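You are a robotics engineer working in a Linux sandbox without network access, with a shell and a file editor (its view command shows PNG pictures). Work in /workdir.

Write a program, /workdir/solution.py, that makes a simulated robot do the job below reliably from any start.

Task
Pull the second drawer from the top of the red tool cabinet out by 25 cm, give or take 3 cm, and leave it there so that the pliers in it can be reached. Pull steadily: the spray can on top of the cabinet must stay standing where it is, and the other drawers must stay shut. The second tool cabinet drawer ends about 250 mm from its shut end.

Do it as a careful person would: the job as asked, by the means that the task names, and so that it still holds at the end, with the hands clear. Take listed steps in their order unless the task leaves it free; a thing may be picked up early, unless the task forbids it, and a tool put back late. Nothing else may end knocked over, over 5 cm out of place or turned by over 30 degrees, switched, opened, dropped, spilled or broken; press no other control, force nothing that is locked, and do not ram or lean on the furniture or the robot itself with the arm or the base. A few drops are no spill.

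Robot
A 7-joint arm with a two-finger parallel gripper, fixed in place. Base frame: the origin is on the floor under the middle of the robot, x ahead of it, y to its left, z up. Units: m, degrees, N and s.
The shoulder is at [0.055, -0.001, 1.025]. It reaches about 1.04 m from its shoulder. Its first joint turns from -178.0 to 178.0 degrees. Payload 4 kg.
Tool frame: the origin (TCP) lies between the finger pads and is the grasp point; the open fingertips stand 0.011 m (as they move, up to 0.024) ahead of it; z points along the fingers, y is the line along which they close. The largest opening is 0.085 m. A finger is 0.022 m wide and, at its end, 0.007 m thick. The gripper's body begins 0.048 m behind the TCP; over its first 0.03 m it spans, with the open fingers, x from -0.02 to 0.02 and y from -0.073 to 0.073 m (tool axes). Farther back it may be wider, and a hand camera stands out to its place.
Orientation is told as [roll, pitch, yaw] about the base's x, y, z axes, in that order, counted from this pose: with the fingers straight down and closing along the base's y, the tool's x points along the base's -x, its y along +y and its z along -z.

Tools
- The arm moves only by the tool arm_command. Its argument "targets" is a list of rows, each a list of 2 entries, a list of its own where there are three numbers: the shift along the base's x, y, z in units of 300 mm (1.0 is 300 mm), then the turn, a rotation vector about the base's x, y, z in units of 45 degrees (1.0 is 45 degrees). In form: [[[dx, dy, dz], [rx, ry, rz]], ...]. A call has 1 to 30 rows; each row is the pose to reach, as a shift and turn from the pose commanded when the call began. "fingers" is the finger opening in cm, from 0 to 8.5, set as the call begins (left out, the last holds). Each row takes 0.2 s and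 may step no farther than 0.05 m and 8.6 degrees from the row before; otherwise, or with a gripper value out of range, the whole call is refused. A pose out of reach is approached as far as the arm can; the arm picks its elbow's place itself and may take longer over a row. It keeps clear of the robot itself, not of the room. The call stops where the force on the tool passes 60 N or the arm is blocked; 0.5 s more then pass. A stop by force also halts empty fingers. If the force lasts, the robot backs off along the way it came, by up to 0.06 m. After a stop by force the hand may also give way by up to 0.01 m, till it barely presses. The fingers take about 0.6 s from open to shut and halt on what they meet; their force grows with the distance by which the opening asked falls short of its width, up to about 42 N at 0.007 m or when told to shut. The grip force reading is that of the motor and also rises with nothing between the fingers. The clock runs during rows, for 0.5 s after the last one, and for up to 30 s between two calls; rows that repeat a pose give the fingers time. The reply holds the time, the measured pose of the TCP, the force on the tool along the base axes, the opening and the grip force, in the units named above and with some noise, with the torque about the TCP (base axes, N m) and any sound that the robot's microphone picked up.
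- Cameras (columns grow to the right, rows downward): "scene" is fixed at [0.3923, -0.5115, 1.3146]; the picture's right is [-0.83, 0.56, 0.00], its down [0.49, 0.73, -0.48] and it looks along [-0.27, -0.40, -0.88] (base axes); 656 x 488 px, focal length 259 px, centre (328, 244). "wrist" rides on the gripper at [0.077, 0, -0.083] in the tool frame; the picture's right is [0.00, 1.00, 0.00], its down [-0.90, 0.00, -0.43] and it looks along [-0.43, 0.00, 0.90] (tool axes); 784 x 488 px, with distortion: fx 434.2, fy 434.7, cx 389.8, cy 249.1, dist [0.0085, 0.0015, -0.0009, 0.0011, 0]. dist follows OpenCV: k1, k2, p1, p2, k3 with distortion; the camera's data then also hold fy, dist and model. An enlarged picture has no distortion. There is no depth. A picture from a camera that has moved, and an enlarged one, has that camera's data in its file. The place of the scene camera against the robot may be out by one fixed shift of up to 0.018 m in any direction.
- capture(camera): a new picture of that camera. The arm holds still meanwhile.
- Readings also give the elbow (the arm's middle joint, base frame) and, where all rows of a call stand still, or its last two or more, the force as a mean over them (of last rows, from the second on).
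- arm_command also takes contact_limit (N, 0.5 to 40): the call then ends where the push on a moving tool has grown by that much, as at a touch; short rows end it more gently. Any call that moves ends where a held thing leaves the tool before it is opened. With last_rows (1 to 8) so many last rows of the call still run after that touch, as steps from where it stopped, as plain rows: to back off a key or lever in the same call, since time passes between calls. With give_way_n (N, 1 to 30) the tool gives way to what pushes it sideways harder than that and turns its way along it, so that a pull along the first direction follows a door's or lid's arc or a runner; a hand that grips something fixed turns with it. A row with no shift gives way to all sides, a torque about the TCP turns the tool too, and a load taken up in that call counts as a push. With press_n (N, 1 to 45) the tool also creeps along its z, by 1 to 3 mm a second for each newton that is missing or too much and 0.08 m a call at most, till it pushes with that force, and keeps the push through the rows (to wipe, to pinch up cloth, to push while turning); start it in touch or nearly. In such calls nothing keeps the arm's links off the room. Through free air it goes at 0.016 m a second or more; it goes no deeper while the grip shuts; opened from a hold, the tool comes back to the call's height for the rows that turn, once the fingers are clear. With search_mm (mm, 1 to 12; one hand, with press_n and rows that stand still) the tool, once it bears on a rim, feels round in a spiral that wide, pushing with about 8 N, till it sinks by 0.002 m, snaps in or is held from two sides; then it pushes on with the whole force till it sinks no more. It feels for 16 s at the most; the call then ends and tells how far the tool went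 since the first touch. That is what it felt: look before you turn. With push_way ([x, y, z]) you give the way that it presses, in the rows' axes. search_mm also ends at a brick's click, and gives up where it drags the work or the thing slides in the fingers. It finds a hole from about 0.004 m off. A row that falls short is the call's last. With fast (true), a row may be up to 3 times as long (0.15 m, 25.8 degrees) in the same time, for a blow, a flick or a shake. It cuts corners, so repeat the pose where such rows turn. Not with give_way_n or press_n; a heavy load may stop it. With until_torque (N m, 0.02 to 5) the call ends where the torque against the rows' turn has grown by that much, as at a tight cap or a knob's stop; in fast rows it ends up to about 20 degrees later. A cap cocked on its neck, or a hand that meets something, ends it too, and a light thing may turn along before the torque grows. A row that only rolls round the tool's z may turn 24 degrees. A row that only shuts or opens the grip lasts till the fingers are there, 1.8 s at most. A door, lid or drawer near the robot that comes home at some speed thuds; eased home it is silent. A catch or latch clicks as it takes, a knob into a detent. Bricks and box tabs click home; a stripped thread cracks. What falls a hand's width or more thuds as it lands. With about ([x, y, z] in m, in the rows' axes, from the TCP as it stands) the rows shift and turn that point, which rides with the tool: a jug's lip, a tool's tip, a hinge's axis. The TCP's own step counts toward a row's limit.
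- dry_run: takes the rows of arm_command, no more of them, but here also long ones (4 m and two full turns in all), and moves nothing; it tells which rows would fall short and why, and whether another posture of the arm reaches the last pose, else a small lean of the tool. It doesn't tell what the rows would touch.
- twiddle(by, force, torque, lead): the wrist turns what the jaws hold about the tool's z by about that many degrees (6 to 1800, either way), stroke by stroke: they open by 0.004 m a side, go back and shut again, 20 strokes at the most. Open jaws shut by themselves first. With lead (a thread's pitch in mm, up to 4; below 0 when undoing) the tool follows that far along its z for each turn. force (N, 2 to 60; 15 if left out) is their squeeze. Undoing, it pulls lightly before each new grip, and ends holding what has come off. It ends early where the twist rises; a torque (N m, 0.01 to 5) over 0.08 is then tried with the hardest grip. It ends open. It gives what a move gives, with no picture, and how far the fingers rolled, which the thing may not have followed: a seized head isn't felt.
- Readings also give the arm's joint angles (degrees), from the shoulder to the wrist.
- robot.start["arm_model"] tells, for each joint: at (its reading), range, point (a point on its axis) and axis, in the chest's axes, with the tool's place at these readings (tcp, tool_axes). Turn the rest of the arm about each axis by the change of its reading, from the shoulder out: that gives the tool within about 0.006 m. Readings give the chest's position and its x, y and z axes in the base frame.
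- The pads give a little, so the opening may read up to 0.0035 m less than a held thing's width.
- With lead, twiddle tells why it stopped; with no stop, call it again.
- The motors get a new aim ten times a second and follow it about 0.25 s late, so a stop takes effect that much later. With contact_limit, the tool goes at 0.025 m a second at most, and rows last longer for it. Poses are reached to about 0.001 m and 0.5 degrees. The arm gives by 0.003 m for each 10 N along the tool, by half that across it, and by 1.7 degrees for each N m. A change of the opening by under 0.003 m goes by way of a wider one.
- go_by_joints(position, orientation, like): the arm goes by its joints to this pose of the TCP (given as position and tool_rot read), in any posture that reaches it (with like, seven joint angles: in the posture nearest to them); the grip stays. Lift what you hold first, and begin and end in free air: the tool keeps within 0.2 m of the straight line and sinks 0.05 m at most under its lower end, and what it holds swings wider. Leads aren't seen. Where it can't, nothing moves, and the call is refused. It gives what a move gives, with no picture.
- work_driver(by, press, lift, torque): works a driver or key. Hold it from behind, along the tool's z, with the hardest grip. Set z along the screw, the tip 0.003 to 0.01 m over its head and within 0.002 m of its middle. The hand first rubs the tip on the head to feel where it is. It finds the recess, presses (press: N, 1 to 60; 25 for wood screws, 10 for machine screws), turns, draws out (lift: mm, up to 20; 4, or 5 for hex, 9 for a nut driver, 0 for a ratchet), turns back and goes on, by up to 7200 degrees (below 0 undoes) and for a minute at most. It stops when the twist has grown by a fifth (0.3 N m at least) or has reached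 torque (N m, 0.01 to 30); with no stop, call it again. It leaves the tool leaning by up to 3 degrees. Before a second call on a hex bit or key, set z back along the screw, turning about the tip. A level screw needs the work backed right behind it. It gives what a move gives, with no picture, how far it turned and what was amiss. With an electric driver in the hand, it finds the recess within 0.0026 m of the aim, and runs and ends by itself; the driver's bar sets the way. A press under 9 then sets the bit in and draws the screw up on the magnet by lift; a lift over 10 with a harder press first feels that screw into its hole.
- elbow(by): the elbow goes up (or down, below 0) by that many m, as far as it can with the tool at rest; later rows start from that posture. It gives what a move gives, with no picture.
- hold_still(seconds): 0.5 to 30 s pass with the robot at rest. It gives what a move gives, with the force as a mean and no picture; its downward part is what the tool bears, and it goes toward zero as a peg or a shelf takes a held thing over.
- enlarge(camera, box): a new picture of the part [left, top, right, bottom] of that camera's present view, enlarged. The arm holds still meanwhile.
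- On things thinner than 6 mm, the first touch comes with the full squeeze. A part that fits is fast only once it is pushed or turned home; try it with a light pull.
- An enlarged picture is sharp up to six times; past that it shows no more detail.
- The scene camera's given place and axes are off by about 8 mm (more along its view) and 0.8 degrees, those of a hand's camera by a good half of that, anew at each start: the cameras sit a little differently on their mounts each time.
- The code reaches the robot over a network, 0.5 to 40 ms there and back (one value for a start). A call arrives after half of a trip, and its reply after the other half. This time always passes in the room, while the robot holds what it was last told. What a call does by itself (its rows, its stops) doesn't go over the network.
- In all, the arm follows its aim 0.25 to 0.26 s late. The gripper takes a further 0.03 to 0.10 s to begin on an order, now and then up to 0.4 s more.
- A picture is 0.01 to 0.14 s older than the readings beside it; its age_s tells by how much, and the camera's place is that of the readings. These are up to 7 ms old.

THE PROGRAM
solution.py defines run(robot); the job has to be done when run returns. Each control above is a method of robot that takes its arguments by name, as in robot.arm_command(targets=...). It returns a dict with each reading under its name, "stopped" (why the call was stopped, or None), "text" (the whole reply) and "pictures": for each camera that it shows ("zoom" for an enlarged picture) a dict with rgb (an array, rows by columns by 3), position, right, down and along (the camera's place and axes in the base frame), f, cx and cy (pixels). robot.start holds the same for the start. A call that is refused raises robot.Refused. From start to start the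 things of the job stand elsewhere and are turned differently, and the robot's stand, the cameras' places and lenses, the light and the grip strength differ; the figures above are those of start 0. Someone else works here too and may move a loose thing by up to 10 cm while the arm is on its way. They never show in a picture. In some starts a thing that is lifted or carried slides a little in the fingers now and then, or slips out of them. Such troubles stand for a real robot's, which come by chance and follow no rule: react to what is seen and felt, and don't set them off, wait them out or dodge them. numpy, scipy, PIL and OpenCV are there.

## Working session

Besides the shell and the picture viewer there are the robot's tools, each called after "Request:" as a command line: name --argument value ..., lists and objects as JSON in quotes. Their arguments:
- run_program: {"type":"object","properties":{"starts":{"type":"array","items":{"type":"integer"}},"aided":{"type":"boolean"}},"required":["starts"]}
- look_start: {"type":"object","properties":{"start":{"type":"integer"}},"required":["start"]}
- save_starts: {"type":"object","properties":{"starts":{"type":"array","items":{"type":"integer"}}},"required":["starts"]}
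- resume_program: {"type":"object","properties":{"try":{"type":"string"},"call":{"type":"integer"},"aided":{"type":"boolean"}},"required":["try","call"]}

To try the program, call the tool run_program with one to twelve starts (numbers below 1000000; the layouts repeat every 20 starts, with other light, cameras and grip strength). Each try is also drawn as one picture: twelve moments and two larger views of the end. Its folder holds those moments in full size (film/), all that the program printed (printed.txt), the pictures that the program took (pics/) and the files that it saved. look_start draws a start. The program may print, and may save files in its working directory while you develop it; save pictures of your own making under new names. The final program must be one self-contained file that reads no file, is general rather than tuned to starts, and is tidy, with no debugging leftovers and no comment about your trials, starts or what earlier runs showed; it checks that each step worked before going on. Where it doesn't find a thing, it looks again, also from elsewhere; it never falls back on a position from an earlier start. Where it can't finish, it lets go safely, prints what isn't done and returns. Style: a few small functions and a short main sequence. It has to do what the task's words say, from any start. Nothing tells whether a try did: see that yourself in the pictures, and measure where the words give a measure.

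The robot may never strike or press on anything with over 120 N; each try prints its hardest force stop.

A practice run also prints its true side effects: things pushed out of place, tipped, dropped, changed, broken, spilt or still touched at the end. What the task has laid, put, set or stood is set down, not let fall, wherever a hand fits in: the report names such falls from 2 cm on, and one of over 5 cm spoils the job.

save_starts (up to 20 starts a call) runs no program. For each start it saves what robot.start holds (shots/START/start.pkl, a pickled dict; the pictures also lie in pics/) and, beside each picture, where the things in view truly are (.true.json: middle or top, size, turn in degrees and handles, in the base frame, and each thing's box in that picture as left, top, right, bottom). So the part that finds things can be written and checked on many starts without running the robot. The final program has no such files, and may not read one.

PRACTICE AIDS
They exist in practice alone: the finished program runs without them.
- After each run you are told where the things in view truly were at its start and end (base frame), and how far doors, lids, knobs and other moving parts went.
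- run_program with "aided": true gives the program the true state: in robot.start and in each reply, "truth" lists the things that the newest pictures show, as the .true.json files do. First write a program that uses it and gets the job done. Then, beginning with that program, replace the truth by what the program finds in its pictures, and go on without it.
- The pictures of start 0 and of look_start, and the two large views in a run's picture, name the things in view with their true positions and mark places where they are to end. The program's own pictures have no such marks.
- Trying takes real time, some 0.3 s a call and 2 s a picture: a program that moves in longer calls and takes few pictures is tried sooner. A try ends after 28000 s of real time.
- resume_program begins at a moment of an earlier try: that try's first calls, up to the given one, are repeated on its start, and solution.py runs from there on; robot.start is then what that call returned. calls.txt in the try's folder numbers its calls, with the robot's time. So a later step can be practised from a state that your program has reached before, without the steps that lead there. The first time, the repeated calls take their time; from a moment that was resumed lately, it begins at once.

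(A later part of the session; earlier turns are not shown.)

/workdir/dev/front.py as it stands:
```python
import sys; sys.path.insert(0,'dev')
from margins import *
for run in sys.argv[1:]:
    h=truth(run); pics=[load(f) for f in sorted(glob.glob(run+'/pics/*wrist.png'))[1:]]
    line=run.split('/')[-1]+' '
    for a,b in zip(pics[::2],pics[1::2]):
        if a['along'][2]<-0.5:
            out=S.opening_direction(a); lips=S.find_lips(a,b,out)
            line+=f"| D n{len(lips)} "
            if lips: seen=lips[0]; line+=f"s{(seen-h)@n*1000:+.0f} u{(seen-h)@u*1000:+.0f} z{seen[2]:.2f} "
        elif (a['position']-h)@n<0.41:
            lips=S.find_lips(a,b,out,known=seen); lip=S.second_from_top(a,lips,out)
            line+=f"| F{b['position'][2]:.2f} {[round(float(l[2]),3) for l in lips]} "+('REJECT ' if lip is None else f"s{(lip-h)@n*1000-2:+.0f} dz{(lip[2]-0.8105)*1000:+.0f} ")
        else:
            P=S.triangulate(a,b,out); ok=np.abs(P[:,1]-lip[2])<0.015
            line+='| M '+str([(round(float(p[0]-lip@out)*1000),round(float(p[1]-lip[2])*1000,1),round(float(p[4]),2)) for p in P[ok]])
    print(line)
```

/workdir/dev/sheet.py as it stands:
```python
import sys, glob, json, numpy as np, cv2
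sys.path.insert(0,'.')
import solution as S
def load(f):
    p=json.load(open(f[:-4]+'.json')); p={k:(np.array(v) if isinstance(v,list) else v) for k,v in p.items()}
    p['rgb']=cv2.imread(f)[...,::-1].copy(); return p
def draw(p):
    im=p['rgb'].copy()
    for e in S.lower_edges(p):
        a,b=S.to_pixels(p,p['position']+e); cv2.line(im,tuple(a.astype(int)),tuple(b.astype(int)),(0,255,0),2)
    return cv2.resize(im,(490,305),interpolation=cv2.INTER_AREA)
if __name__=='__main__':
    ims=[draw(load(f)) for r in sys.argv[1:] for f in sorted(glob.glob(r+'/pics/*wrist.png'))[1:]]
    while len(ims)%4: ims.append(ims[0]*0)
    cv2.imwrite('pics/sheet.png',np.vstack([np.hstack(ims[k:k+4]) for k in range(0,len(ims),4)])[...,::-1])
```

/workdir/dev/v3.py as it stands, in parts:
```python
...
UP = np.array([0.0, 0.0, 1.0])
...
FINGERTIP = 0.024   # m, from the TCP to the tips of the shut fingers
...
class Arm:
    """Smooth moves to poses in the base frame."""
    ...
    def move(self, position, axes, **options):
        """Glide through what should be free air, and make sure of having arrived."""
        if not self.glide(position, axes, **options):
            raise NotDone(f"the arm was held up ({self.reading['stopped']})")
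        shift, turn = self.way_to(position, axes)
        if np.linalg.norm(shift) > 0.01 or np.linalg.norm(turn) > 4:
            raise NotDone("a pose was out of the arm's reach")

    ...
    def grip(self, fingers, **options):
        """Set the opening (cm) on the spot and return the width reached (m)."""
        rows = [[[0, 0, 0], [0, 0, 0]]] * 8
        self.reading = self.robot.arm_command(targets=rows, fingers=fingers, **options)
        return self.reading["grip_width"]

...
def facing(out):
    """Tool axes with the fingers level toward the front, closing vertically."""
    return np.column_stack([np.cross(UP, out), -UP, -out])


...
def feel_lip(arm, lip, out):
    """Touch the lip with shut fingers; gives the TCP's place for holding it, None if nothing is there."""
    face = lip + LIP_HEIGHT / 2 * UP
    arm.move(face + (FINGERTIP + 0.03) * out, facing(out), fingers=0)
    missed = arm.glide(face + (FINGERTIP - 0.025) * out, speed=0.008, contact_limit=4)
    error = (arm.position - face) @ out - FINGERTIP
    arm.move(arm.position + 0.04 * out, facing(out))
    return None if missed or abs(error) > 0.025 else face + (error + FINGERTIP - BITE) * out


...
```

Request:
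run_program --starts '[811120,822341,833562,844783,855904,866125,877346,888567,899788,910909,921130,932351]'

```text
start 811120: the program ran to its end; ended at 62 s after 35 calls; force stops 0; side effects: none; picture: runs/025_start811120/film.png
truly, at the start (base frame, m): second tool cabinet drawer middle [0.333, -0.828, 0.779], slid to 0.0 (shut 0.0, open 0.375); spray can middle [0.172, -1.016, 1.049], turned -12.0 degrees
truly, at the end (base frame, m): second tool cabinet drawer middle [0.158, -0.653, 0.779], slid to 0.2478 (shut 0.0, open 0.375); spray can middle [0.172, -1.016, 1.049], turned -12.0 degrees; pliers middle [0.205, -0.74, 0.766], turned -102.0 degrees
truly, parts that move: second tool cabinet drawer slides from 0 (shut) to 375 (open) mm: 0 at the start, 0 to 247.8 on the way, 247.8 at the end; top tool cabinet drawer slides from 0 (shut) to 375 (open) mm: 0 at the start, 0 to 0 on the way, 0 at the end; third tool cabinet drawer slides from 0 (shut) to 375 (open) mm: 0 at the start, 0 to 0 on the way, 0 at the end; fourth tool cabinet drawer slides from 0 (shut) to 375 (open) mm: 0 at the start, 0 to 0 on the way, 0 at the end; fifth tool cabinet drawer slides from 0 (shut) to 375 (open) mm: 0 at the start, 0 to 0 on the way, 0 at the end
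Done: the second drawer stands 245 mm out.

start 822341: the program ran to its end; ended at 61 s after 35 calls; force stops 0; side effects: none; picture: runs/025_start822341/film.png
truly, at the start (base frame, m): second tool cabinet drawer middle [0.474, -0.828, 0.779], slid to 0.0 (shut 0.0, open 0.375); spray can middle [0.392, -0.984, 1.049], turned -63.0 degrees
truly, at the end (base frame, m): second tool cabinet drawer middle [0.3, -0.653, 0.779], slid to 0.2473 (shut 0.0, open 0.375); spray can middle [0.392, -0.984, 1.049], turned -63.0 degrees; pliers middle [0.347, -0.741, 0.766], turned -102.0 degrees
truly, parts that move: second tool cabinet drawer slides from 0 (shut) to 375 (open) mm: 0 at the start, 0 to 247.3 on the way, 247.3 at the end; top tool cabinet drawer slides from 0 (shut) to 375 (open) mm: 0 at the start, 0 to 0 on the way, 0 at the end; third tool cabinet drawer slides from 0 (shut) to 375 (open) mm: 0 at the start, 0 to 0 on the way, 0 at the end; fourth tool cabinet drawer slides from 0 (shut) to 375 (open) mm: 0 at the start, 0 to 0 on the way, 0 at the end; fifth tool cabinet drawer slides from 0 (shut) to 375 (open) mm: 0 at the start, 0 to 0 on the way, 0 at the end
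Done: the second drawer stands 248 mm out.

start 833562: the program ran to its end; ended at 64 s after 41 calls; force stops 0; side effects: none; picture: runs/025_start833562/film.png
truly, at the start (base frame, m): second tool cabinet drawer middle [0.368, -0.793, 0.779], slid to 0.0 (shut 0.0, open 0.375); spray can middle [0.145, -0.958, 1.049], turned -78.0 degrees
truly, at the end (base frame, m): second tool cabinet drawer middle [0.194, -0.618, 0.779], slid to 0.2473 (shut 0.0, open 0.375); spray can middle [0.145, -0.958, 1.049], turned -78.0 degrees; pliers middle [0.241, -0.705, 0.766], turned -102.0 degrees
truly, parts that move: second tool cabinet drawer slides from 0 (shut) to 375 (open) mm: 0 at the start, 0 to 247.3 on the way, 247.3 at the end; top tool cabinet drawer slides from 0 (shut) to 375 (open) mm: 0 at the start, 0 to 0 on the way, 0 at the end; third tool cabinet drawer slides from 0 (shut) to 375 (open) mm: 0 at the start, 0 to 0 on the way, 0 at the end; fourth tool cabinet drawer slides from 0 (shut) to 375 (open) mm: 0 at the start, 0 to 0 on the way, 0 at the end; fifth tool cabinet drawer slides from 0 (shut) to 375 (open) mm: 0 at the start, 0 to 0 on the way, 0 at the end
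Done: the second drawer stands 246 mm out.

start 844783: the program ran to its end; ended at 62 s after 35 calls; force stops 0; side effects: none; picture: runs/025_start844783/film.png
truly, at the start (base frame, m): second tool cabinet drawer middle [0.404, -0.828, 0.779], slid to 0.0 (shut 0.0, open 0.375); spray can middle [0.228, -1.037, 1.049], turned -173.0 degrees
truly, at the end (base frame, m): second tool cabinet drawer middle [0.228, -0.653, 0.779], slid to 0.2483 (shut 0.0, open 0.375); spray can middle [0.228, -1.037, 1.049], turned -173.0 degrees; pliers middle [0.275, -0.74, 0.766], turned -102.0 degrees
truly, parts that move: second tool cabinet drawer slides from 0 (shut) to 375 (open) mm: 0 at the start, 0 to 248.3 on the way, 248.3 at the end; top tool cabinet drawer slides from 0 (shut) to 375 (open) mm: 0 at the start, 0 to 0 on the way, 0 at the end; third tool cabinet drawer slides from 0 (shut) to 375 (open) mm: 0 at the start, 0 to 0 on the way, 0 at the end; fourth tool cabinet drawer slides from 0 (shut) to 375 (open) mm: 0 at the start, 0 to 0 on the way, 0 at the end; fifth tool cabinet drawer slides from 0 (shut) to 375 (open) mm: 0 at the start, 0 to 0 on the way, 0 at the end
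Done: the second drawer stands 247 mm out.

start 855904: the program ran to its end; ended at 60 s after 35 calls; force stops 0; side effects: none; picture: runs/025_start855904/film.png
truly, at the start (base frame, m): second tool cabinet drawer middle [0.368, -0.864, 0.779], slid to 0.0 (shut 0.0, open 0.375); spray can middle [0.145, -1.051, 1.049], turned -144.0 degrees
truly, at the end (base frame, m): second tool cabinet drawer middle [0.193, -0.688, 0.779], slid to 0.2477 (shut 0.0, open 0.375); spray can middle [0.145, -1.051, 1.049], turned -144.0 degrees; pliers middle [0.24, -0.776, 0.766], turned -102.0 degrees
truly, parts that move: second tool cabinet drawer slides from 0 (shut) to 375 (open) mm: 0 at the start, 0 to 247.7 on the way, 247.7 at the end; top tool cabinet drawer slides from 0 (shut) to 375 (open) mm: 0 at the start, 0 to 0 on the way, 0 at the end; third tool cabinet drawer slides from 0 (shut) to 375 (open) mm: 0 at the start, 0 to 0 on the way, 0 at the end; fourth tool cabinet drawer slides from 0 (shut) to 375 (open) mm: 0 at the start, 0 to 0 on the way, 0 at the end; fifth tool cabinet drawer slides from 0 (shut) to 375 (open) mm: 0 at the start, 0 to 0 on the way, 0 at the end
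Done: the second drawer stands 247 mm out.

start 866125: the program ran to its end; ended at 60 s after 35 calls; force stops 0; side effects: none; picture: runs/025_start866125/film.png
truly, at the start (base frame, m): second tool cabinet drawer middle [0.368, -0.864, 0.779], slid to 0.0 (shut 0.0, open 0.375); spray can middle [0.216, -1.044, 1.049], turned 153.0 degrees
truly, at the end (base frame, m): second tool cabinet drawer middle [0.194, -0.689, 0.779], slid to 0.2471 (shut 0.0, open 0.375); spray can middle [0.216, -1.044, 1.049], turned 153.0 degrees; pliers middle [0.241, -0.776, 0.766], turned -102.0 degrees
truly, parts that move: second tool cabinet drawer slides from 0 (shut) to 375 (open) mm: 0 at the start, 0 to 247.1 on the way, 247.1 at the end; top tool cabinet drawer slides from 0 (shut) to 375 (open) mm: 0 at the start, 0 to 0 on the way, 0 at the end; third tool cabinet drawer slides from 0 (shut) to 375 (open) mm: 0 at the start, 0 to 0 on the way, 0 at the end; fourth tool cabinet drawer slides from 0 (shut) to 375 (open) mm: 0 at the start, 0 to 0 on the way, 0 at the end; fifth tool cabinet drawer slides from 0 (shut) to 375 (open) mm: 0 at the start, 0 to 0 on the way, 0 at the end
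Done: the second drawer stands 248 mm out.

start 877346: the program ran to its end; ended at 61 s after 35 calls; force stops 0; side effects: none; picture: runs/025_start877346/film.png
truly, at the start (base frame, m): second tool cabinet drawer middle [0.439, -0.793, 0.779], slid to 0.0 (shut 0.0, open 0.375); spray can middle [0.286, -0.965, 1.049], turned 141.0 degrees
truly, at the end (base frame, m): second tool cabinet drawer middle [0.264, -0.617, 0.779], slid to 0.2481 (shut 0.0, open 0.375); spray can middle [0.286, -0.965, 1.049], turned 141.0 degrees; pliers middle [0.311, -0.705, 0.766], turned -102.0 degrees
truly, parts that move: second tool cabinet drawer slides from 0 (shut) to 375 (open) mm: 0 at the start, 0 to 248.1 on the way, 248.1 at the end; top tool cabinet drawer slides from 0 (shut) to 375 (open) mm: 0 at the start, 0 to 0 on the way, 0 at the end; third tool cabinet drawer slides from 0 (shut) to 375 (open) mm: 0 at the start, 0 to 0 on the way, 0 at the end; fourth tool cabinet drawer slides from 0 (shut) to 375 (open) mm: 0 at the start, 0 to 0 on the way, 0 at the end; fifth tool cabinet drawer slides from 0 (shut) to 375 (open) mm: 0 at the start, 0 to 0 on the way, 0 at the end
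Done: the second drawer stands 248 mm out.

start 888567: the program ran to its end; ended at 61 s after 35 calls; force stops 0; side effects: none; picture: runs/025_start888567/film.png
truly, at the start (base frame, m): second tool cabinet drawer middle [0.404, -0.828, 0.779], slid to 0.0 (shut 0.0, open 0.375); spray can middle [0.337, -0.988, 1.049], turned 89.0 degrees
truly, at the end (base frame, m): second tool cabinet drawer middle [0.228, -0.653, 0.779], slid to 0.2481 (shut 0.0, open 0.375); spray can middle [0.337, -0.988, 1.049], turned 89.0 degrees; pliers middle [0.275, -0.74, 0.766], turned -102.0 degrees
truly, parts that move: second tool cabinet drawer slides from 0 (shut) to 375 (open) mm: 0 at the start, 0 to 248.1 on the way, 248.1 at the end; top tool cabinet drawer slides from 0 (shut) to 375 (open) mm: 0 at the start, 0 to 0 on the way, 0 at the end; third tool cabinet drawer slides from 0 (shut) to 375 (open) mm: 0 at the start, 0 to 0 on the way, 0 at the end; fourth tool cabinet drawer slides from 0 (shut) to 375 (open) mm: 0 at the start, 0 to 0 on the way, 0 at the end; fifth tool cabinet drawer slides from 0 (shut) to 375 (open) mm: 0 at the start, 0 to 0 on the way, 0 at the end
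Done: the second drawer stands 249 mm out.

start 899788: the program ran to its end; ended at 60 s after 35 calls; force stops 0; side effects: none; picture: runs/025_start899788/film.png
truly, at the start (base frame, m): second tool cabinet drawer middle [0.368, -0.864, 0.779], slid to 0.0 (shut 0.0, open 0.375); spray can middle [0.128, -0.986, 1.049], turned -31.0 degrees
truly, at the end (base frame, m): second tool cabinet drawer middle [0.193, -0.688, 0.779], slid to 0.2479 (shut 0.0, open 0.375); spray can middle [0.128, -0.986, 1.049], turned -31.0 degrees; pliers middle [0.24, -0.776, 0.766], turned -102.0 degrees
truly, parts that move: second tool cabinet drawer slides from 0 (shut) to 375 (open) mm: 0 at the start, 0 to 247.9 on the way, 247.9 at the end; top tool cabinet drawer slides from 0 (shut) to 375 (open) mm: 0 at the start, 0 to 0 on the way, 0 at the end; third tool cabinet drawer slides from 0 (shut) to 375 (open) mm: 0 at the start, 0 to 0 on the way, 0 at the end; fourth tool cabinet drawer slides from 0 (shut) to 375 (open) mm: 0 at the start, 0 to 0 on the way, 0 at the end; fifth tool cabinet drawer slides from 0 (shut) to 375 (open) mm: 0 at the start, 0 to 0 on the way, 0 at the end
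Done: the second drawer stands 248 mm out.

start 910909: the program ran to its end; ended at 61 s after 35 calls; force stops 0; side effects: none; picture: runs/025_start910909/film.png
truly, at the start (base frame, m): second tool cabinet drawer middle [0.369, -0.864, 0.779], slid to 0.0 (shut 0.0, open 0.375); spray can middle [0.234, -0.957, 1.049], turned -176.0 degrees
truly, at the end (base frame, m): second tool cabinet drawer middle [0.193, -0.688, 0.779], slid to 0.2479 (shut 0.0, open 0.375); spray can middle [0.234, -0.957, 1.049], turned -176.0 degrees; pliers middle [0.24, -0.775, 0.766], turned -102.0 degrees
truly, parts that move: second tool cabinet drawer slides from 0 (shut) to 375 (open) mm: 0 at the start, 0 to 247.9 on the way, 247.9 at the end; top tool cabinet drawer slides from 0 (shut) to 375 (open) mm: 0 at the start, 0 to 0 on the way, 0 at the end; third tool cabinet drawer slides from 0 (shut) to 375 (open) mm: 0 at the start, 0 to 0 on the way, 0 at the end; fourth tool cabinet drawer slides from 0 (shut) to 375 (open) mm: 0 at the start, 0 to 0 on the way, 0 at the end; fifth tool cabinet drawer slides from 0 (shut) to 375 (open) mm: 0 at the start, 0 to 0 on the way, 0 at the end
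Done: the second drawer stands 248 mm out.

start 921130: the program ran to its end; ended at 61 s after 35 calls; force stops 0; side effects: none; picture: runs/025_start921130/film.png
truly, at the start (base frame, m): second tool cabinet drawer middle [0.404, -0.899, 0.779], slid to 0.0 (shut 0.0, open 0.375); spray can middle [0.275, -0.995, 1.049], turned -67.0 degrees
truly, at the end (base frame, m): second tool cabinet drawer middle [0.23, -0.725, 0.779], slid to 0.2462 (shut 0.0, open 0.375); spray can middle [0.275, -0.995, 1.049], turned -67.0 degrees; pliers middle [0.277, -0.812, 0.766], turned -102.0 degrees
truly, parts that move: second tool cabinet drawer slides from 0 (shut) to 375 (open) mm: 0 at the start, 0 to 246.2 on the way, 246.2 at the end; top tool cabinet drawer slides from 0 (shut) to 375 (open) mm: 0 at the start, 0 to 0 on the way, 0 at the end; third tool cabinet drawer slides from 0 (shut) to 375 (open) mm: 0 at the start, 0 to 0 on the way, 0 at the end; fourth tool cabinet drawer slides from 0 (shut) to 375 (open) mm: 0 at the start, 0 to 0 on the way, 0 at the end; fifth tool cabinet drawer slides from 0 (shut) to 375 (open) mm: 0 at the start, 0 to 0 on the way, 0 at the end
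Done: the second drawer stands 248 mm out.

start 932351: the program ran to its end; ended at 59 s after 35 calls; force stops 0; side effects: none; picture: runs/025_start932351/film.png
truly, at the start (base frame, m): second tool cabinet drawer middle [0.333, -0.828, 0.779], slid to 0.0 (shut 0.0, open 0.375); spray can middle [0.216, -0.959, 1.049], turned 111.0 degrees
truly, at the end (base frame, m): second tool cabinet drawer middle [0.158, -0.653, 0.779], slid to 0.2472 (shut 0.0, open 0.375); spray can middle [0.216, -0.959, 1.049], turned 111.0 degrees; pliers middle [0.205, -0.741, 0.766], turned -102.0 degrees
truly, parts that move: second tool cabinet drawer slides from 0 (shut) to 375 (open) mm: 0 at the start, 0 to 247.2 on the way, 247.2 at the end; top tool cabinet drawer slides from 0 (shut) to 375 (open) mm: 0 at the start, 0 to 0 on the way, 0 at the end; third tool cabinet drawer slides from 0 (shut) to 375 (open) mm: 0 at the start, 0 to 0 on the way, 0 at the end; fourth tool cabinet drawer slides from 0 (shut) to 375 (open) mm: 0 at the start, 0 to 0 on the way, 0 at the end; fifth tool cabinet drawer slides from 0 (shut) to 375 (open) mm: 0 at the start, 0 to 0 on the way, 0 at the end
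Done: the second drawer stands 247 mm out.
```

```bash
cd /workdir && python dev/front.py runs/025_* ; for r in runs/022_* runs/023_* runs/024_* runs/025_*; do python dev/front.py $r 2>/dev/null; done | python -c "
import sys,re,numpy as np
v=np.array([[int(a),int(b)] for a,b in re.findall(r'\] s([+-]\d+) dz([+-]\d+)',sys.stdin.read())])
print(len(v),'depth mean/sd/min/max',v[:,0].mean().round(1),v[:,0].std().round(1),v[:,0].min(),v[:,0].max(),'| height',v[:,1].mean().round(1),v[:,1].std().round(1),v[:,1].min(),v[:,1].max())"; ls dev; cat dev/margins.py | head -40
```

```text
025_start811120 | D n5 s+7 u-33 z0.82 | D n4 s+11 u+3 z0.82 | F0.80 [0.903, 0.81, 0.717, 0.624, 0.536] s+11 dz-1 | M [(245, -0.4, 0.79)]
025_start822341 | D n4 s-3 u+0 z0.70 | D n5 s-0 u-0 z0.80 | F0.78 [0.906, 0.813, 0.719, 0.625, 0.531] s-10 dz+2 | M [(248, -0.0, 0.96)]
025_start833562 | D n4 s+3 u-81 z0.82 | D n7 s+6 u+9 z0.91 | D n5 s+5 u+3 z0.91 | F0.89 [0.902, 0.809, 0.716, 0.622, 0.532] s-0 dz-2 | M [(246, -1.2, 0.77)]
025_start844783 | D n6 s+4 u-36 z0.91 | D n6 s+2 u-2 z0.90 | F0.88 [0.899, 0.805, 0.713, 0.62, 0.527] s+6 dz-5 | M [(247, 0.9, 0.86)]
025_start855904 | D n4 s+2 u-8 z0.73 | D n5 s+2 u-11 z0.82 | F0.80 [0.901, 0.807, 0.713, 0.618, 0.531] s+3 dz-3 | M [(247, -0.2, 0.87)]
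025_start866125 | D n4 s-2 u+7 z0.72 | D n5 s-1 u+7 z0.81 | F0.79 [0.91, 0.816, 0.723, 0.628, 0.534] s-6 dz+6 | M [(248, -2.3, 0.91)]
025_start877346 | D n6 s+2 u-17 z0.81 | D n5 s+3 u-0 z0.81 | F0.79 [0.903, 0.81, 0.716, 0.624, 0.534] s+2 dz-1 | M [(248, 0.8, 0.86)]
025_start888567 | D n5 s+6 u+2 z0.90 | D n5 s+6 u-5 z0.81 | F0.79 [0.901, 0.808, 0.714, 0.62, 0.532] s+0 dz-3 | M [(249, 0.5, 0.79)]
025_start899788 | D n4 s+1 u-0 z0.71 | D n5 s-0 u-4 z0.80 | F0.78 [0.9, 0.806, 0.713, 0.621, 0.525] s-2 dz-4 | M [(248, -0.6, 0.88)]
025_start910909 | D n4 s+2 u+5 z0.72 | D n5 s+0 u+3 z0.81 | F0.79 [0.907, 0.813, 0.72, 0.626, 0.533] s-5 dz+3 | M [(248, -1.6, 0.92)]
025_start921130 | D n5 s-1 u+13 z0.81 | D n5 s+2 u+13 z0.81 | F0.79 [0.911, 0.818, 0.724, 0.63, 0.534] s-5 dz+7 | M [(248, -0.9, 0.93)]
025_start932351 | D n5 s-1 u+9 z0.91 | D n6 s-1 u+11 z0.82 | F0.80 [0.911, 0.818, 0.724, 0.631, 0.538] s+0 dz+7 | M [(247, -1.6, 0.95)]
48 depth mean/sd/min/max -1.5 6.2 -20 13 | height 1.0 3.4 -6 7
base.py
dbg.py
down.py
fk.py
front.py
geo.py
logwrap.py
m1.py
margins.py
rough.py
sheet.py
starts.py
stress.py
t1.py
top.py
v1.py
v2.py
v3.py
vis.py
import sys, glob, json, re, numpy as np, cv2
sys.path.insert(0,'.'); sys.path.insert(0,'dev')
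import solution as S
from sheet import load
n=np.array([-1,1,0])/2**.5; u=np.cross(S.UP,n)
def truth(run):
    i=int(run.split('start')[-1])%20
    t=json.load(open(f'shots/{i}/pics/000_wrist.true.json'))['things']+json.load(open(f'shots/{i}/pics/000_scene.true.json'))['things']
    return np.array([x for x in t if 'drawer' in x['name']][0]['handles'][0])
def stats(pic,h,travel):
    res=[]
    for k in range(5):
        z=0.8105+0.0935*(1-k); o=h*[1,1,0]+n*(0.002+(travel if k==1 else 0))+z*S.UP
        if travel and k>1: continue
        px=S.to_pixels(pic,o+np.outer(np.linspace(-0.12,0.05,20),u))
        if not((px>10)&(px<[774,478])).all(): continue
        g=[S.median_colour(pic,px+[d,0]) for d in range(-14,15)]
        G=np.array([c[1] for c in g]); j=np.argmin(np.diff(G)[4:-4])+4
        ab,be=g[j-2],g[j+4]
        res.append((k,round(S.redness(be),2),round(S.redness(ab),2),round(ab[1]/max(be[1],1),1),be.astype(int).tolist()))
    return res
if __name__=='__main__':
  allst=[]
  for run in sys.argv[1:]:
    h=truth(run); pics=[load(f) for f in sorted(glob.glob(run+'/pics/*wrist.png'))[1:]]
    line=run+' '
    for a,b in zip(pics[::2],pics[1::2]):
        down=a['along'][2]<-0.5
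        if down:
            out=S.opening_direction(a); lips=S.find_lips(a,b,out)
            line+=f"| C yaw{np.degrees(np.arctan2(out[1],out[0]))-135:+.1f} n{len(lips)} "+(f"s{(lips[0]-h)@n*1000:+.0f} u{(lips[0]-h)@u*1000:+.0f} z{lips[0][2]:.3f} " if lips else '')
        elif b['position'][2]<a['position'][2]:
            lips=S.find_lips(a,b,out,known=h)
            line+=f"| F n{len(lips)} s{(lips[1]-h)@n*1000-2:+.0f} dz{(lips[1][2]-0.8105)*1000:+.0f} top{lips[0][2]:.3f} "
            allst+=[(run,'F')+s for p in (a,b) for s in stats(p,h,0)]
            lip=lips[1]
        else:
            P=S.triangulate(a,b,out); ok=np.abs(P[:,1]-lip[2])<0.015
            line+='| M '+str([(round((p[0]-lip@out)*1000),round((p[1]-lip[2])*1000,1),round(p[4],2)) for p in P[ok].tolist()])
            allst+=[(run,'M')+s for p in (a,b) for s in stats(p,h,0.247)]
```

```bash
cd /workdir && cp dev/v3.py dev/v4.py && python - <<'E'
p='dev/v4.py'; s=open(p).read()
s=s.replace("arm.move(face + (FINGERTIP + 0.03) * out, facing(out), fingers=0)","arm.move(face + (FINGERTIP + 0.045) * out, facing(out), fingers=0)")
s=s.replace("return None if missed or abs(error) > 0.025 else","return None if missed or error > 0.04 else")
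open(p,'w').write(s)
E
diff dev/v3.py dev/v4.py
cat > dev/faults.py <<'E'


_run, _feel, _glide = run, feel_lip, Arm.glide
def run(robot):
    global feel_lip
    case = int(abs(robot.start['joint angles'][6]) * 10) % 4
    print('case', ['lip 28 mm nearer than seen', 'grip lost part way', 'hand turned away', 'pulled too far'][case])
    if case == 0:
        feel_lip = lambda arm, lip, out: _feel(arm, lip - 0.028 * out, out)
    if case in (1, 3):
        state = {'done': False}
        def glide(self, position, axes=None, speed=0.15, **o):
            if o.get('contact_limit') == 30 and not state['done']:
                state['done'] = True
                if case == 3:
                    return _glide(self, self.position + 1.18 * (position - self.position), axes, speed, **o)
                _glide(self, self.position + 0.4 * (position - self.position), axes, speed, **o)
                self.grip(5)
                return _glide(self, position, axes, speed)
            return _glide(self, position, axes, speed, **o)
        Arm.glide = glide
    if case == 2:
        arm = Arm(robot)
        arm.move(arm.position, Rotation.from_rotvec(-100 * UP, degrees=True).as_matrix() @ arm.axes)
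        class R:
            start, Refused = arm.reading, robot.Refused
            def __getattr__(s, k): return getattr(robot, k)
        return _run(R())
    _run(robot)
E
cat dev/v4.py dev/faults.py > solution.py
```

```text
270c270
<     arm.move(face + (FINGERTIP + 0.03) * out, facing(out), fingers=0)
---
>     arm.move(face + (FINGERTIP + 0.045) * out, facing(out), fingers=0)
274c274
<     return None if missed or abs(error) > 0.025 else face + (error + FINGERTIP - BITE) * out
---
>     return None if missed or error > 0.04 else face + (error + FINGERTIP - BITE) * out
```

Request:
run_program --starts '[1040,1041,1042,1043,1044,1045,1047,1048,1049,1050,1051,1052]' --aided true

```text
start 1040: the program ran to its end; ended at 59 s after 35 calls; force stops 0; side effects: none; picture: runs/026_start1040/film.png
truly, at the start (base frame, m): second tool cabinet drawer middle [0.333, -0.828, 0.779], slid to 0.0 (shut 0.0, open 0.375); spray can middle [0.172, -1.016, 1.049], turned -12.0 degrees
truly, at the end (base frame, m): second tool cabinet drawer middle [0.159, -0.655, 0.779], slid to 0.2456 (shut 0.0, open 0.375); spray can middle [0.172, -1.016, 1.049], turned -12.0 degrees; pliers middle [0.207, -0.742, 0.766], turned -102.0 degrees
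truly, parts that move: second tool cabinet drawer slides from 0 (shut) to 375 (open) mm: 0 at the start, 0 to 245.6 on the way, 245.6 at the end; top tool cabinet drawer slides from 0 (shut) to 375 (open) mm: 0 at the start, 0 to 0 on the way, 0 at the end; third tool cabinet drawer slides from 0 (shut) to 375 (open) mm: 0 at the start, 0 to 0 on the way, 0 at the end; fourth tool cabinet drawer slides from 0 (shut) to 375 (open) mm: 0 at the start, 0 to 0 on the way, 0 at the end; fifth tool cabinet drawer slides from 0 (shut) to 375 (open) mm: 0 at the start, 0 to 0 on the way, 0 at the end
case lip 28 mm nearer than seen
Done: the second drawer stands 248 mm out.

start 1041: the program crashed; ended at 4 s after 1 calls; force stops 0; side effects: none; picture: runs/026_start1041/film.png
truly, at the start (base frame, m): second tool cabinet drawer middle [0.475, -0.828, 0.779], slid to 0.0 (shut 0.0, open 0.375); spray can middle [0.392, -0.984, 1.049], turned -63.0 degrees
truly, at the end (base frame, m): second tool cabinet drawer middle [0.475, -0.828, 0.779], slid to 0.0 (shut 0.0, open 0.375); spray can middle [0.392, -0.984, 1.049], turned -63.0 degrees
truly, parts that move: second tool cabinet drawer slides from 0 (shut) to 375 (open) mm: 0 at the start, 0 to 0 on the way, 0 at the end
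case hand turned away
Traceback (most recent call last):
  File "solution.py", line 363, in run
    arm.move(arm.position, Rotation.from_rotvec(-100 * UP, degrees=True).as_matrix() @ arm.axes)
    ~~~~~~~~^^^^^^^^^^^^^^^^^^^^^^^^^^^^^^^^^^^^^^^^^^^^^^^^^^^^^^^^^^^^^^^^^^^^^^^^^^^^^^^^^^^^
  File "solution.py", line 66, in move
    raise NotDone("a pose was out of the arm's reach")
<run_path>.NotDone: a pose was out of the arm's reach

start 1042: the program ran to its end; ended at 82 s after 47 calls; force stops 0; side effects: none; picture: runs/026_start1042/film.png
truly, at the start (base frame, m): second tool cabinet drawer middle [0.369, -0.793, 0.779], slid to 0.0 (shut 0.0, open 0.375); spray can middle [0.145, -0.958, 1.049], turned -78.0 degrees
truly, at the end (base frame, m): second tool cabinet drawer middle [0.192, -0.616, 0.779], slid to 0.2494 (shut 0.0, open 0.375); spray can middle [0.145, -0.958, 1.049], turned -78.0 degrees; pliers middle [0.239, -0.704, 0.766], turned -102.0 degrees
truly, parts that move: second tool cabinet drawer slides from 0 (shut) to 375 (open) mm: 0 at the start, 0 to 292.6 on the way, 249.4 at the end; top tool cabinet drawer slides from 0 (shut) to 375 (open) mm: 0 at the start, 0 to 0 on the way, 0 at the end; third tool cabinet drawer slides from 0 (shut) to 375 (open) mm: 0 at the start, 0 to 0 on the way, 0 at the end; fourth tool cabinet drawer slides from 0 (shut) to 375 (open) mm: 0 at the start, 0 to 0 on the way, 0 at the end; fifth tool cabinet drawer slides from 0 (shut) to 375 (open) mm: 0 at the start, 0 to 0 on the way, 0 at the end
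case pulled too far
Done: the second drawer stands 252 mm out.

start 1043: the program ran to its end; ended at 86 s after 49 calls; force stops 0; side effects: none; picture: runs/026_start1043/film.png
truly, at the start (base frame, m): second tool cabinet drawer middle [0.404, -0.828, 0.779], slid to 0.0 (shut 0.0, open 0.375); spray can middle [0.228, -1.037, 1.049], turned -173.0 degrees
truly, at the end (base frame, m): second tool cabinet drawer middle [0.229, -0.654, 0.779], slid to 0.2465 (shut 0.0, open 0.375); spray can middle [0.228, -1.037, 1.049], turned -173.0 degrees; pliers middle [0.277, -0.741, 0.766], turned -102.0 degrees
truly, parts that move: second tool cabinet drawer slides from 0 (shut) to 375 (open) mm: 0 at the start, 0 to 246.5 on the way, 246.5 at the end; top tool cabinet drawer slides from 0 (shut) to 375 (open) mm: 0 at the start, 0 to 0 on the way, 0 at the end; third tool cabinet drawer slides from 0 (shut) to 375 (open) mm: 0 at the start, 0 to 0 on the way, 0 at the end; fourth tool cabinet drawer slides from 0 (shut) to 375 (open) mm: 0 at the start, 0 to 0 on the way, 0 at the end; fifth tool cabinet drawer slides from 0 (shut) to 375 (open) mm: 0 at the start, 0 to 0 on the way, 0 at the end
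case grip lost part way
Done: the second drawer stands 247 mm out.

start 1044: the program ran to its end; ended at 69 s after 36 calls; force stops 0; side effects: none; picture: runs/026_start1044/film.png
truly, at the start (base frame, m): second tool cabinet drawer middle [0.368, -0.864, 0.779], slid to 0.0 (shut 0.0, open 0.375); spray can middle [0.145, -1.051, 1.049], turned -144.0 degrees
truly, at the end (base frame, m): second tool cabinet drawer middle [0.193, -0.689, 0.779], slid to 0.2474 (shut 0.0, open 0.375); spray can middle [0.145, -1.051, 1.049], turned -144.0 degrees; pliers middle [0.241, -0.776, 0.766], turned -102.0 degrees
truly, parts that move: second tool cabinet drawer slides from 0 (shut) to 375 (open) mm: 0 at the start, 0 to 247.4 on the way, 247.4 at the end; top tool cabinet drawer slides from 0 (shut) to 375 (open) mm: 0 at the start, 0 to 0 on the way, 0 at the end; third tool cabinet drawer slides from 0 (shut) to 375 (open) mm: 0 at the start, 0 to 0 on the way, 0 at the end; fourth tool cabinet drawer slides from 0 (shut) to 375 (open) mm: 0 at the start, 0 to 0 on the way, 0 at the end; fifth tool cabinet drawer slides from 0 (shut) to 375 (open) mm: 0 at the start, 0 to 0 on the way, 0 at the end
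case hand turned away
Done: the second drawer stands 244 mm out.

start 1045: the program ran to its end; ended at 86 s after 49 calls; force stops 0; side effects: none; picture: runs/026_start1045/film.png
truly, at the start (base frame, m): second tool cabinet drawer middle [0.368, -0.864, 0.779], slid to 0.0 (shut 0.0, open 0.375)
truly, at the end (base frame, m): second tool cabinet drawer middle [0.192, -0.688, 0.779], slid to 0.249 (shut 0.0, open 0.375); pliers middle [0.24, -0.775, 0.766], turned -102.0 degrees
truly, parts that move: second tool cabinet drawer slides from 0 (shut) to 375 (open) mm: 0 at the start, 0 to 249 on the way, 249 at the end; top tool cabinet drawer slides from 0 (shut) to 375 (open) mm: 0 at the start, 0 to 0 on the way, 0 at the end; third tool cabinet drawer slides from 0 (shut) to 375 (open) mm: 0 at the start, 0 to 0 on the way, 0 at the end; fourth tool cabinet drawer slides from 0 (shut) to 375 (open) mm: 0 at the start, 0 to 0 on the way, 0 at the end; fifth tool cabinet drawer slides from 0 (shut) to 375 (open) mm: 0 at the start, 0 to 0 on the way, 0 at the end
case grip lost part way
Done: the second drawer stands 252 mm out.

start 1047: the program ran to its end; ended at 88 s after 49 calls; force stops 0; side effects: none; picture: runs/026_start1047/film.png
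truly, at the start (base frame, m): second tool cabinet drawer middle [0.404, -0.828, 0.779], slid to 0.0 (shut 0.0, open 0.375)
truly, at the end (base frame, m): second tool cabinet drawer middle [0.229, -0.653, 0.779], slid to 0.2472 (shut 0.0, open 0.375); spray can middle [0.337, -0.988, 1.049], turned 89.0 degrees; pliers middle [0.276, -0.741, 0.766], turned -102.0 degrees
truly, parts that move: second tool cabinet drawer slides from 0 (shut) to 375 (open) mm: 0 at the start, 0 to 247.2 on the way, 247.2 at the end; third tool cabinet drawer slides from 0 (shut) to 375 (open) mm: 0 at the start, 0 to 0 on the way, 0 at the end; top tool cabinet drawer slides from 0 (shut) to 375 (open) mm: 0 at the start, 0 to 0 on the way, 0 at the end; fourth tool cabinet drawer slides from 0 (shut) to 375 (open) mm: 0 at the start, 0 to 0 on the way, 0 at the end; fifth tool cabinet drawer slides from 0 (shut) to 375 (open) mm: 0 at the start, 0 to 0 on the way, 0 at the end
case grip lost part way
Done: the second drawer stands 248 mm out.

start 1048: the program ran to its end; ended at 62 s after 35 calls; force stops 0; side effects: none; picture: runs/026_start1048/film.png
truly, at the start (base frame, m): second tool cabinet drawer middle [0.369, -0.864, 0.779], slid to 0.0 (shut 0.0, open 0.375); spray can middle [0.128, -0.986, 1.049], turned -31.0 degrees
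truly, at the end (base frame, m): second tool cabinet drawer middle [0.193, -0.688, 0.779], slid to 0.2478 (shut 0.0, open 0.375); spray can middle [0.128, -0.986, 1.049], turned -31.0 degrees; pliers middle [0.241, -0.776, 0.766], turned -102.0 degrees
truly, parts that move: second tool cabinet drawer slides from 0 (shut) to 375 (open) mm: 0 at the start, 0 to 247.8 on the way, 247.8 at the end; top tool cabinet drawer slides from 0 (shut) to 375 (open) mm: 0 at the start, 0 to 0 on the way, 0 at the end; third tool cabinet drawer slides from 0 (shut) to 375 (open) mm: 0 at the start, 0 to 0 on the way, 0 at the end; fourth tool cabinet drawer slides from 0 (shut) to 375 (open) mm: 0 at the start, 0 to 0 on the way, 0 at the end; fifth tool cabinet drawer slides from 0 (shut) to 375 (open) mm: 0 at the start, 0 to 0 on the way, 0 at the end
case lip 28 mm nearer than seen
Done: the second drawer stands 248 mm out.

start 1049: the program ran to its end; ended at 64 s after 30 calls; force stops 0; side effects: none; picture: runs/026_start1049/film.png
truly, at the start (base frame, m): second tool cabinet drawer middle [0.368, -0.864, 0.779], slid to 0.0 (shut 0.0, open 0.375); spray can middle [0.234, -0.957, 1.049], turned -176.0 degrees
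truly, at the end (base frame, m): second tool cabinet drawer middle [0.193, -0.688, 0.779], slid to 0.2484 (shut 0.0, open 0.375); spray can middle [0.234, -0.957, 1.049], turned -176.0 degrees; pliers middle [0.24, -0.775, 0.766], turned -102.0 degrees
truly, parts that move: second tool cabinet drawer slides from 0 (shut) to 375 (open) mm: 0 at the start, 0 to 248.4 on the way, 248.4 at the end; top tool cabinet drawer slides from 0 (shut) to 375 (open) mm: 0 at the start, 0 to 0 on the way, 0 at the end; third tool cabinet drawer slides from 0 (shut) to 375 (open) mm: 0 at the start, 0 to 0 on the way, 0 at the end; fourth tool cabinet drawer slides from 0 (shut) to 375 (open) mm: 0 at the start, 0 to 0 on the way, 0 at the end; fifth tool cabinet drawer slides from 0 (shut) to 375 (open) mm: 0 at the start, 0 to 0 on the way, 0 at the end
case hand turned away
Done: the second drawer stands 247 mm out.

start 1050: the program ran to its end; ended at 93 s after 55 calls; force stops 0; side effects: none; picture: runs/026_start1050/film.png
truly, at the start (base frame, m): second tool cabinet drawer middle [0.404, -0.899, 0.779], slid to 0.0 (shut 0.0, open 0.375); spray can middle [0.275, -0.995, 1.049], turned -67.0 degrees
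truly, at the end (base frame, m): second tool cabinet drawer middle [0.232, -0.727, 0.779], slid to 0.2437 (shut 0.0, open 0.375); spray can middle [0.275, -0.995, 1.049], turned -67.0 degrees; pliers middle [0.279, -0.814, 0.766], turned -102.0 degrees
truly, parts that move: second tool cabinet drawer slides from 0 (shut) to 375 (open) mm: 0 at the start, 0 to 243.7 on the way, 243.7 at the end; top tool cabinet drawer slides from 0 (shut) to 375 (open) mm: 0 at the start, 0 to 0 on the way, 0 at the end; third tool cabinet drawer slides from 0 (shut) to 375 (open) mm: 0 at the start, 0 to 0 on the way, 0 at the end; fourth tool cabinet drawer slides from 0 (shut) to 375 (open) mm: 0 at the start, 0 to 0 on the way, 0 at the end; fifth tool cabinet drawer slides from 0 (shut) to 375 (open) mm: 0 at the start, 0 to 0 on the way, 0 at the end
case grip lost part way
Done: the second drawer stands 246 mm out.

start 1051: the program ran to its end; ended at 69 s after 36 calls; force stops 0; side effects: none; picture: runs/026_start1051/film.png
truly, at the start (base frame, m): second tool cabinet drawer middle [0.333, -0.828, 0.779], slid to 0.0 (shut 0.0, open 0.375); spray can middle [0.216, -0.959, 1.049], turned 111.0 degrees
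truly, at the end (base frame, m): second tool cabinet drawer middle [0.158, -0.653, 0.779], slid to 0.2479 (shut 0.0, open 0.375); spray can middle [0.216, -0.959, 1.049], turned 111.0 degrees; pliers middle [0.205, -0.74, 0.766], turned -102.0 degrees
truly, parts that move: second tool cabinet drawer slides from 0 (shut) to 375 (open) mm: 0 at the start, 0 to 247.9 on the way, 247.9 at the end; top tool cabinet drawer slides from 0 (shut) to 375 (open) mm: 0 at the start, 0 to 0 on the way, 0 at the end; third tool cabinet drawer slides from 0 (shut) to 375 (open) mm: 0 at the start, 0 to 0 on the way, 0 at the end; fourth tool cabinet drawer slides from 0 (shut) to 375 (open) mm: 0 at the start, 0 to 0 on the way, 0 at the end; fifth tool cabinet drawer slides from 0 (shut) to 375 (open) mm: 0 at the start, 0 to 0 on the way, 0 at the end
case hand turned away
Done: the second drawer stands 248 mm out.

start 1052: the program ran to its end; ended at 60 s after 35 calls; force stops 0; side effects: none; picture: runs/026_start1052/film.png
truly, at the start (base frame, m): second tool cabinet drawer middle [0.368, -0.793, 0.779], slid to 0.0 (shut 0.0, open 0.375); spray can middle [0.15, -0.968, 1.049], turned -154.0 degrees; top tool cabinet drawer middle [0.368, -0.793, 0.872], slid to 0.0 (shut 0.0, open 0.375)
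truly, at the end (base frame, m): second tool cabinet drawer middle [0.193, -0.617, 0.779], slid to 0.2486 (shut 0.0, open 0.375); spray can middle [0.15, -0.968, 1.049], turned -154.0 degrees; pliers middle [0.24, -0.704, 0.766], turned -102.0 degrees
truly, parts that move: second tool cabinet drawer slides from 0 (shut) to 375 (open) mm: 0 at the start, 0 to 248.6 on the way, 248.6 at the end; top tool cabinet drawer slides from 0 (shut) to 375 (open) mm: 0 at the start, 0 to 0 on the way, 0 at the end; third tool cabinet drawer slides from 0 (shut) to 375 (open) mm: 0 at the start, 0 to 0 on the way, 0 at the end; fourth tool cabinet drawer slides from 0 (shut) to 375 (open) mm: 0 at the start, 0 to 0 on the way, 0 at the end; fifth tool cabinet drawer slides from 0 (shut) to 375 (open) mm: 0 at the start, 0 to 0 on the way, 0 at the end
case lip 28 mm nearer than seen
Done: the second drawer stands 249 mm out.
```

```bash
cd /workdir && cp dev/v4.py solution.py && python - <<'E'
import pickle,glob,numpy as np
s=pickle.load(open('shots/1041/start.pkl','rb'))
print(s['position'],s['tool_rot'],s['joint angles'])
m=s['arm_model']; print([j['range'] for j in m['joints']] if 'joints' in m else m)
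A=np.array([[*p['tool_rot'],*p['joint angles']] for p in (pickle.load(open(f,'rb')) for f in glob.glob('shots/*/start.pkl'))])
print(A.min(0),A.max(0))
E
ls runs/026_start1041; cat runs/026_start1041/calls.txt
```

```text
[0.4881, -0.2391, 1.0558] [0.0, 0.0, 0.0] [-8.5, 27.0, 34.8, 73.3, -15.1, 84.3, -138.2]
{'at': [-8.52, 26.95, 34.8, 73.25, -15.06, 84.29, -138.16], 'range': [[-175.0, 175.0], [-126.0, 126.0], [-175.0, 175.0], [2.0, 145.0], [-175.0, 175.0], [-117.0, 117.0], [-175.0, 175.0]], 'point': [[0.06, 0.0, -0.1284], [0.0592, -0.0053, 0.0], [0.1526, -0.0257, 0.1875], [0.2508, -0.0352, 0.3734], [0.4093, -0.1688, 0.351], [0.488, -0.239, 0.3405], [0.4881, -0.2388, 0.173]], 'axis': [[0.0, 0.0, 1.0], [0.1482, 0.989, 0.0], [-0.4482, 0.0671, -0.8914], [0.6247, 0.7368, -0.2586], [-0.7414, 0.6636, 0.0995], [0.6669, 0.7451, -0.0001], [0.0001, 0.0001, 1.0]], 'slides': [False, False, False, False, False, False, False], 'tcp': [0.4881, -0.2389, 0.031], 'tool_axes': [[-1.0, -0.0001, 0.0001], [-0.0001, 1.0, -0.0001], [-0.0001, -0.0001, -1.0]]}
[-1.000e-01 -1.000e-01 -1.000e-01 -1.299e+02  5.700e+00 -4.000e-01
  7.020e+01 -1.510e+01  6.720e+01 -1.443e+02] [  0.    0.    0.   -3.   31.3  34.8  96.9   0.1  86.  -48.4]
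calls.txt
film
film.png
pics
printed.txt
solution.py
1 3.5 s arm_command
```

```bash
cd /workdir && cmp dev/v4.py solution.py && echo same && tail -12 solution.py && (python -m pyflakes solution.py 2>&1 | head) ; grep -nE "open\(|truth|imwrite|pickle|json" solution.py; wc -l solution.py
```

```text
same

def run(robot):
    arm = Arm(robot)
    try:
        out, seen = find_cabinet(arm)
        face_front(arm, out, seen)
        lip, hold = find_second_drawer(arm, out, seen)
        travel = open_drawer(arm, lip, hold, out)
        print(f"Done: the second drawer stands {travel * 1000:.0f} mm out.")
    except (NotDone, robot.Refused) as reason:
        let_go(arm)
        print(f"Not done: {reason}.")
python3.13: No module named pyflakes
339 solution.py
```

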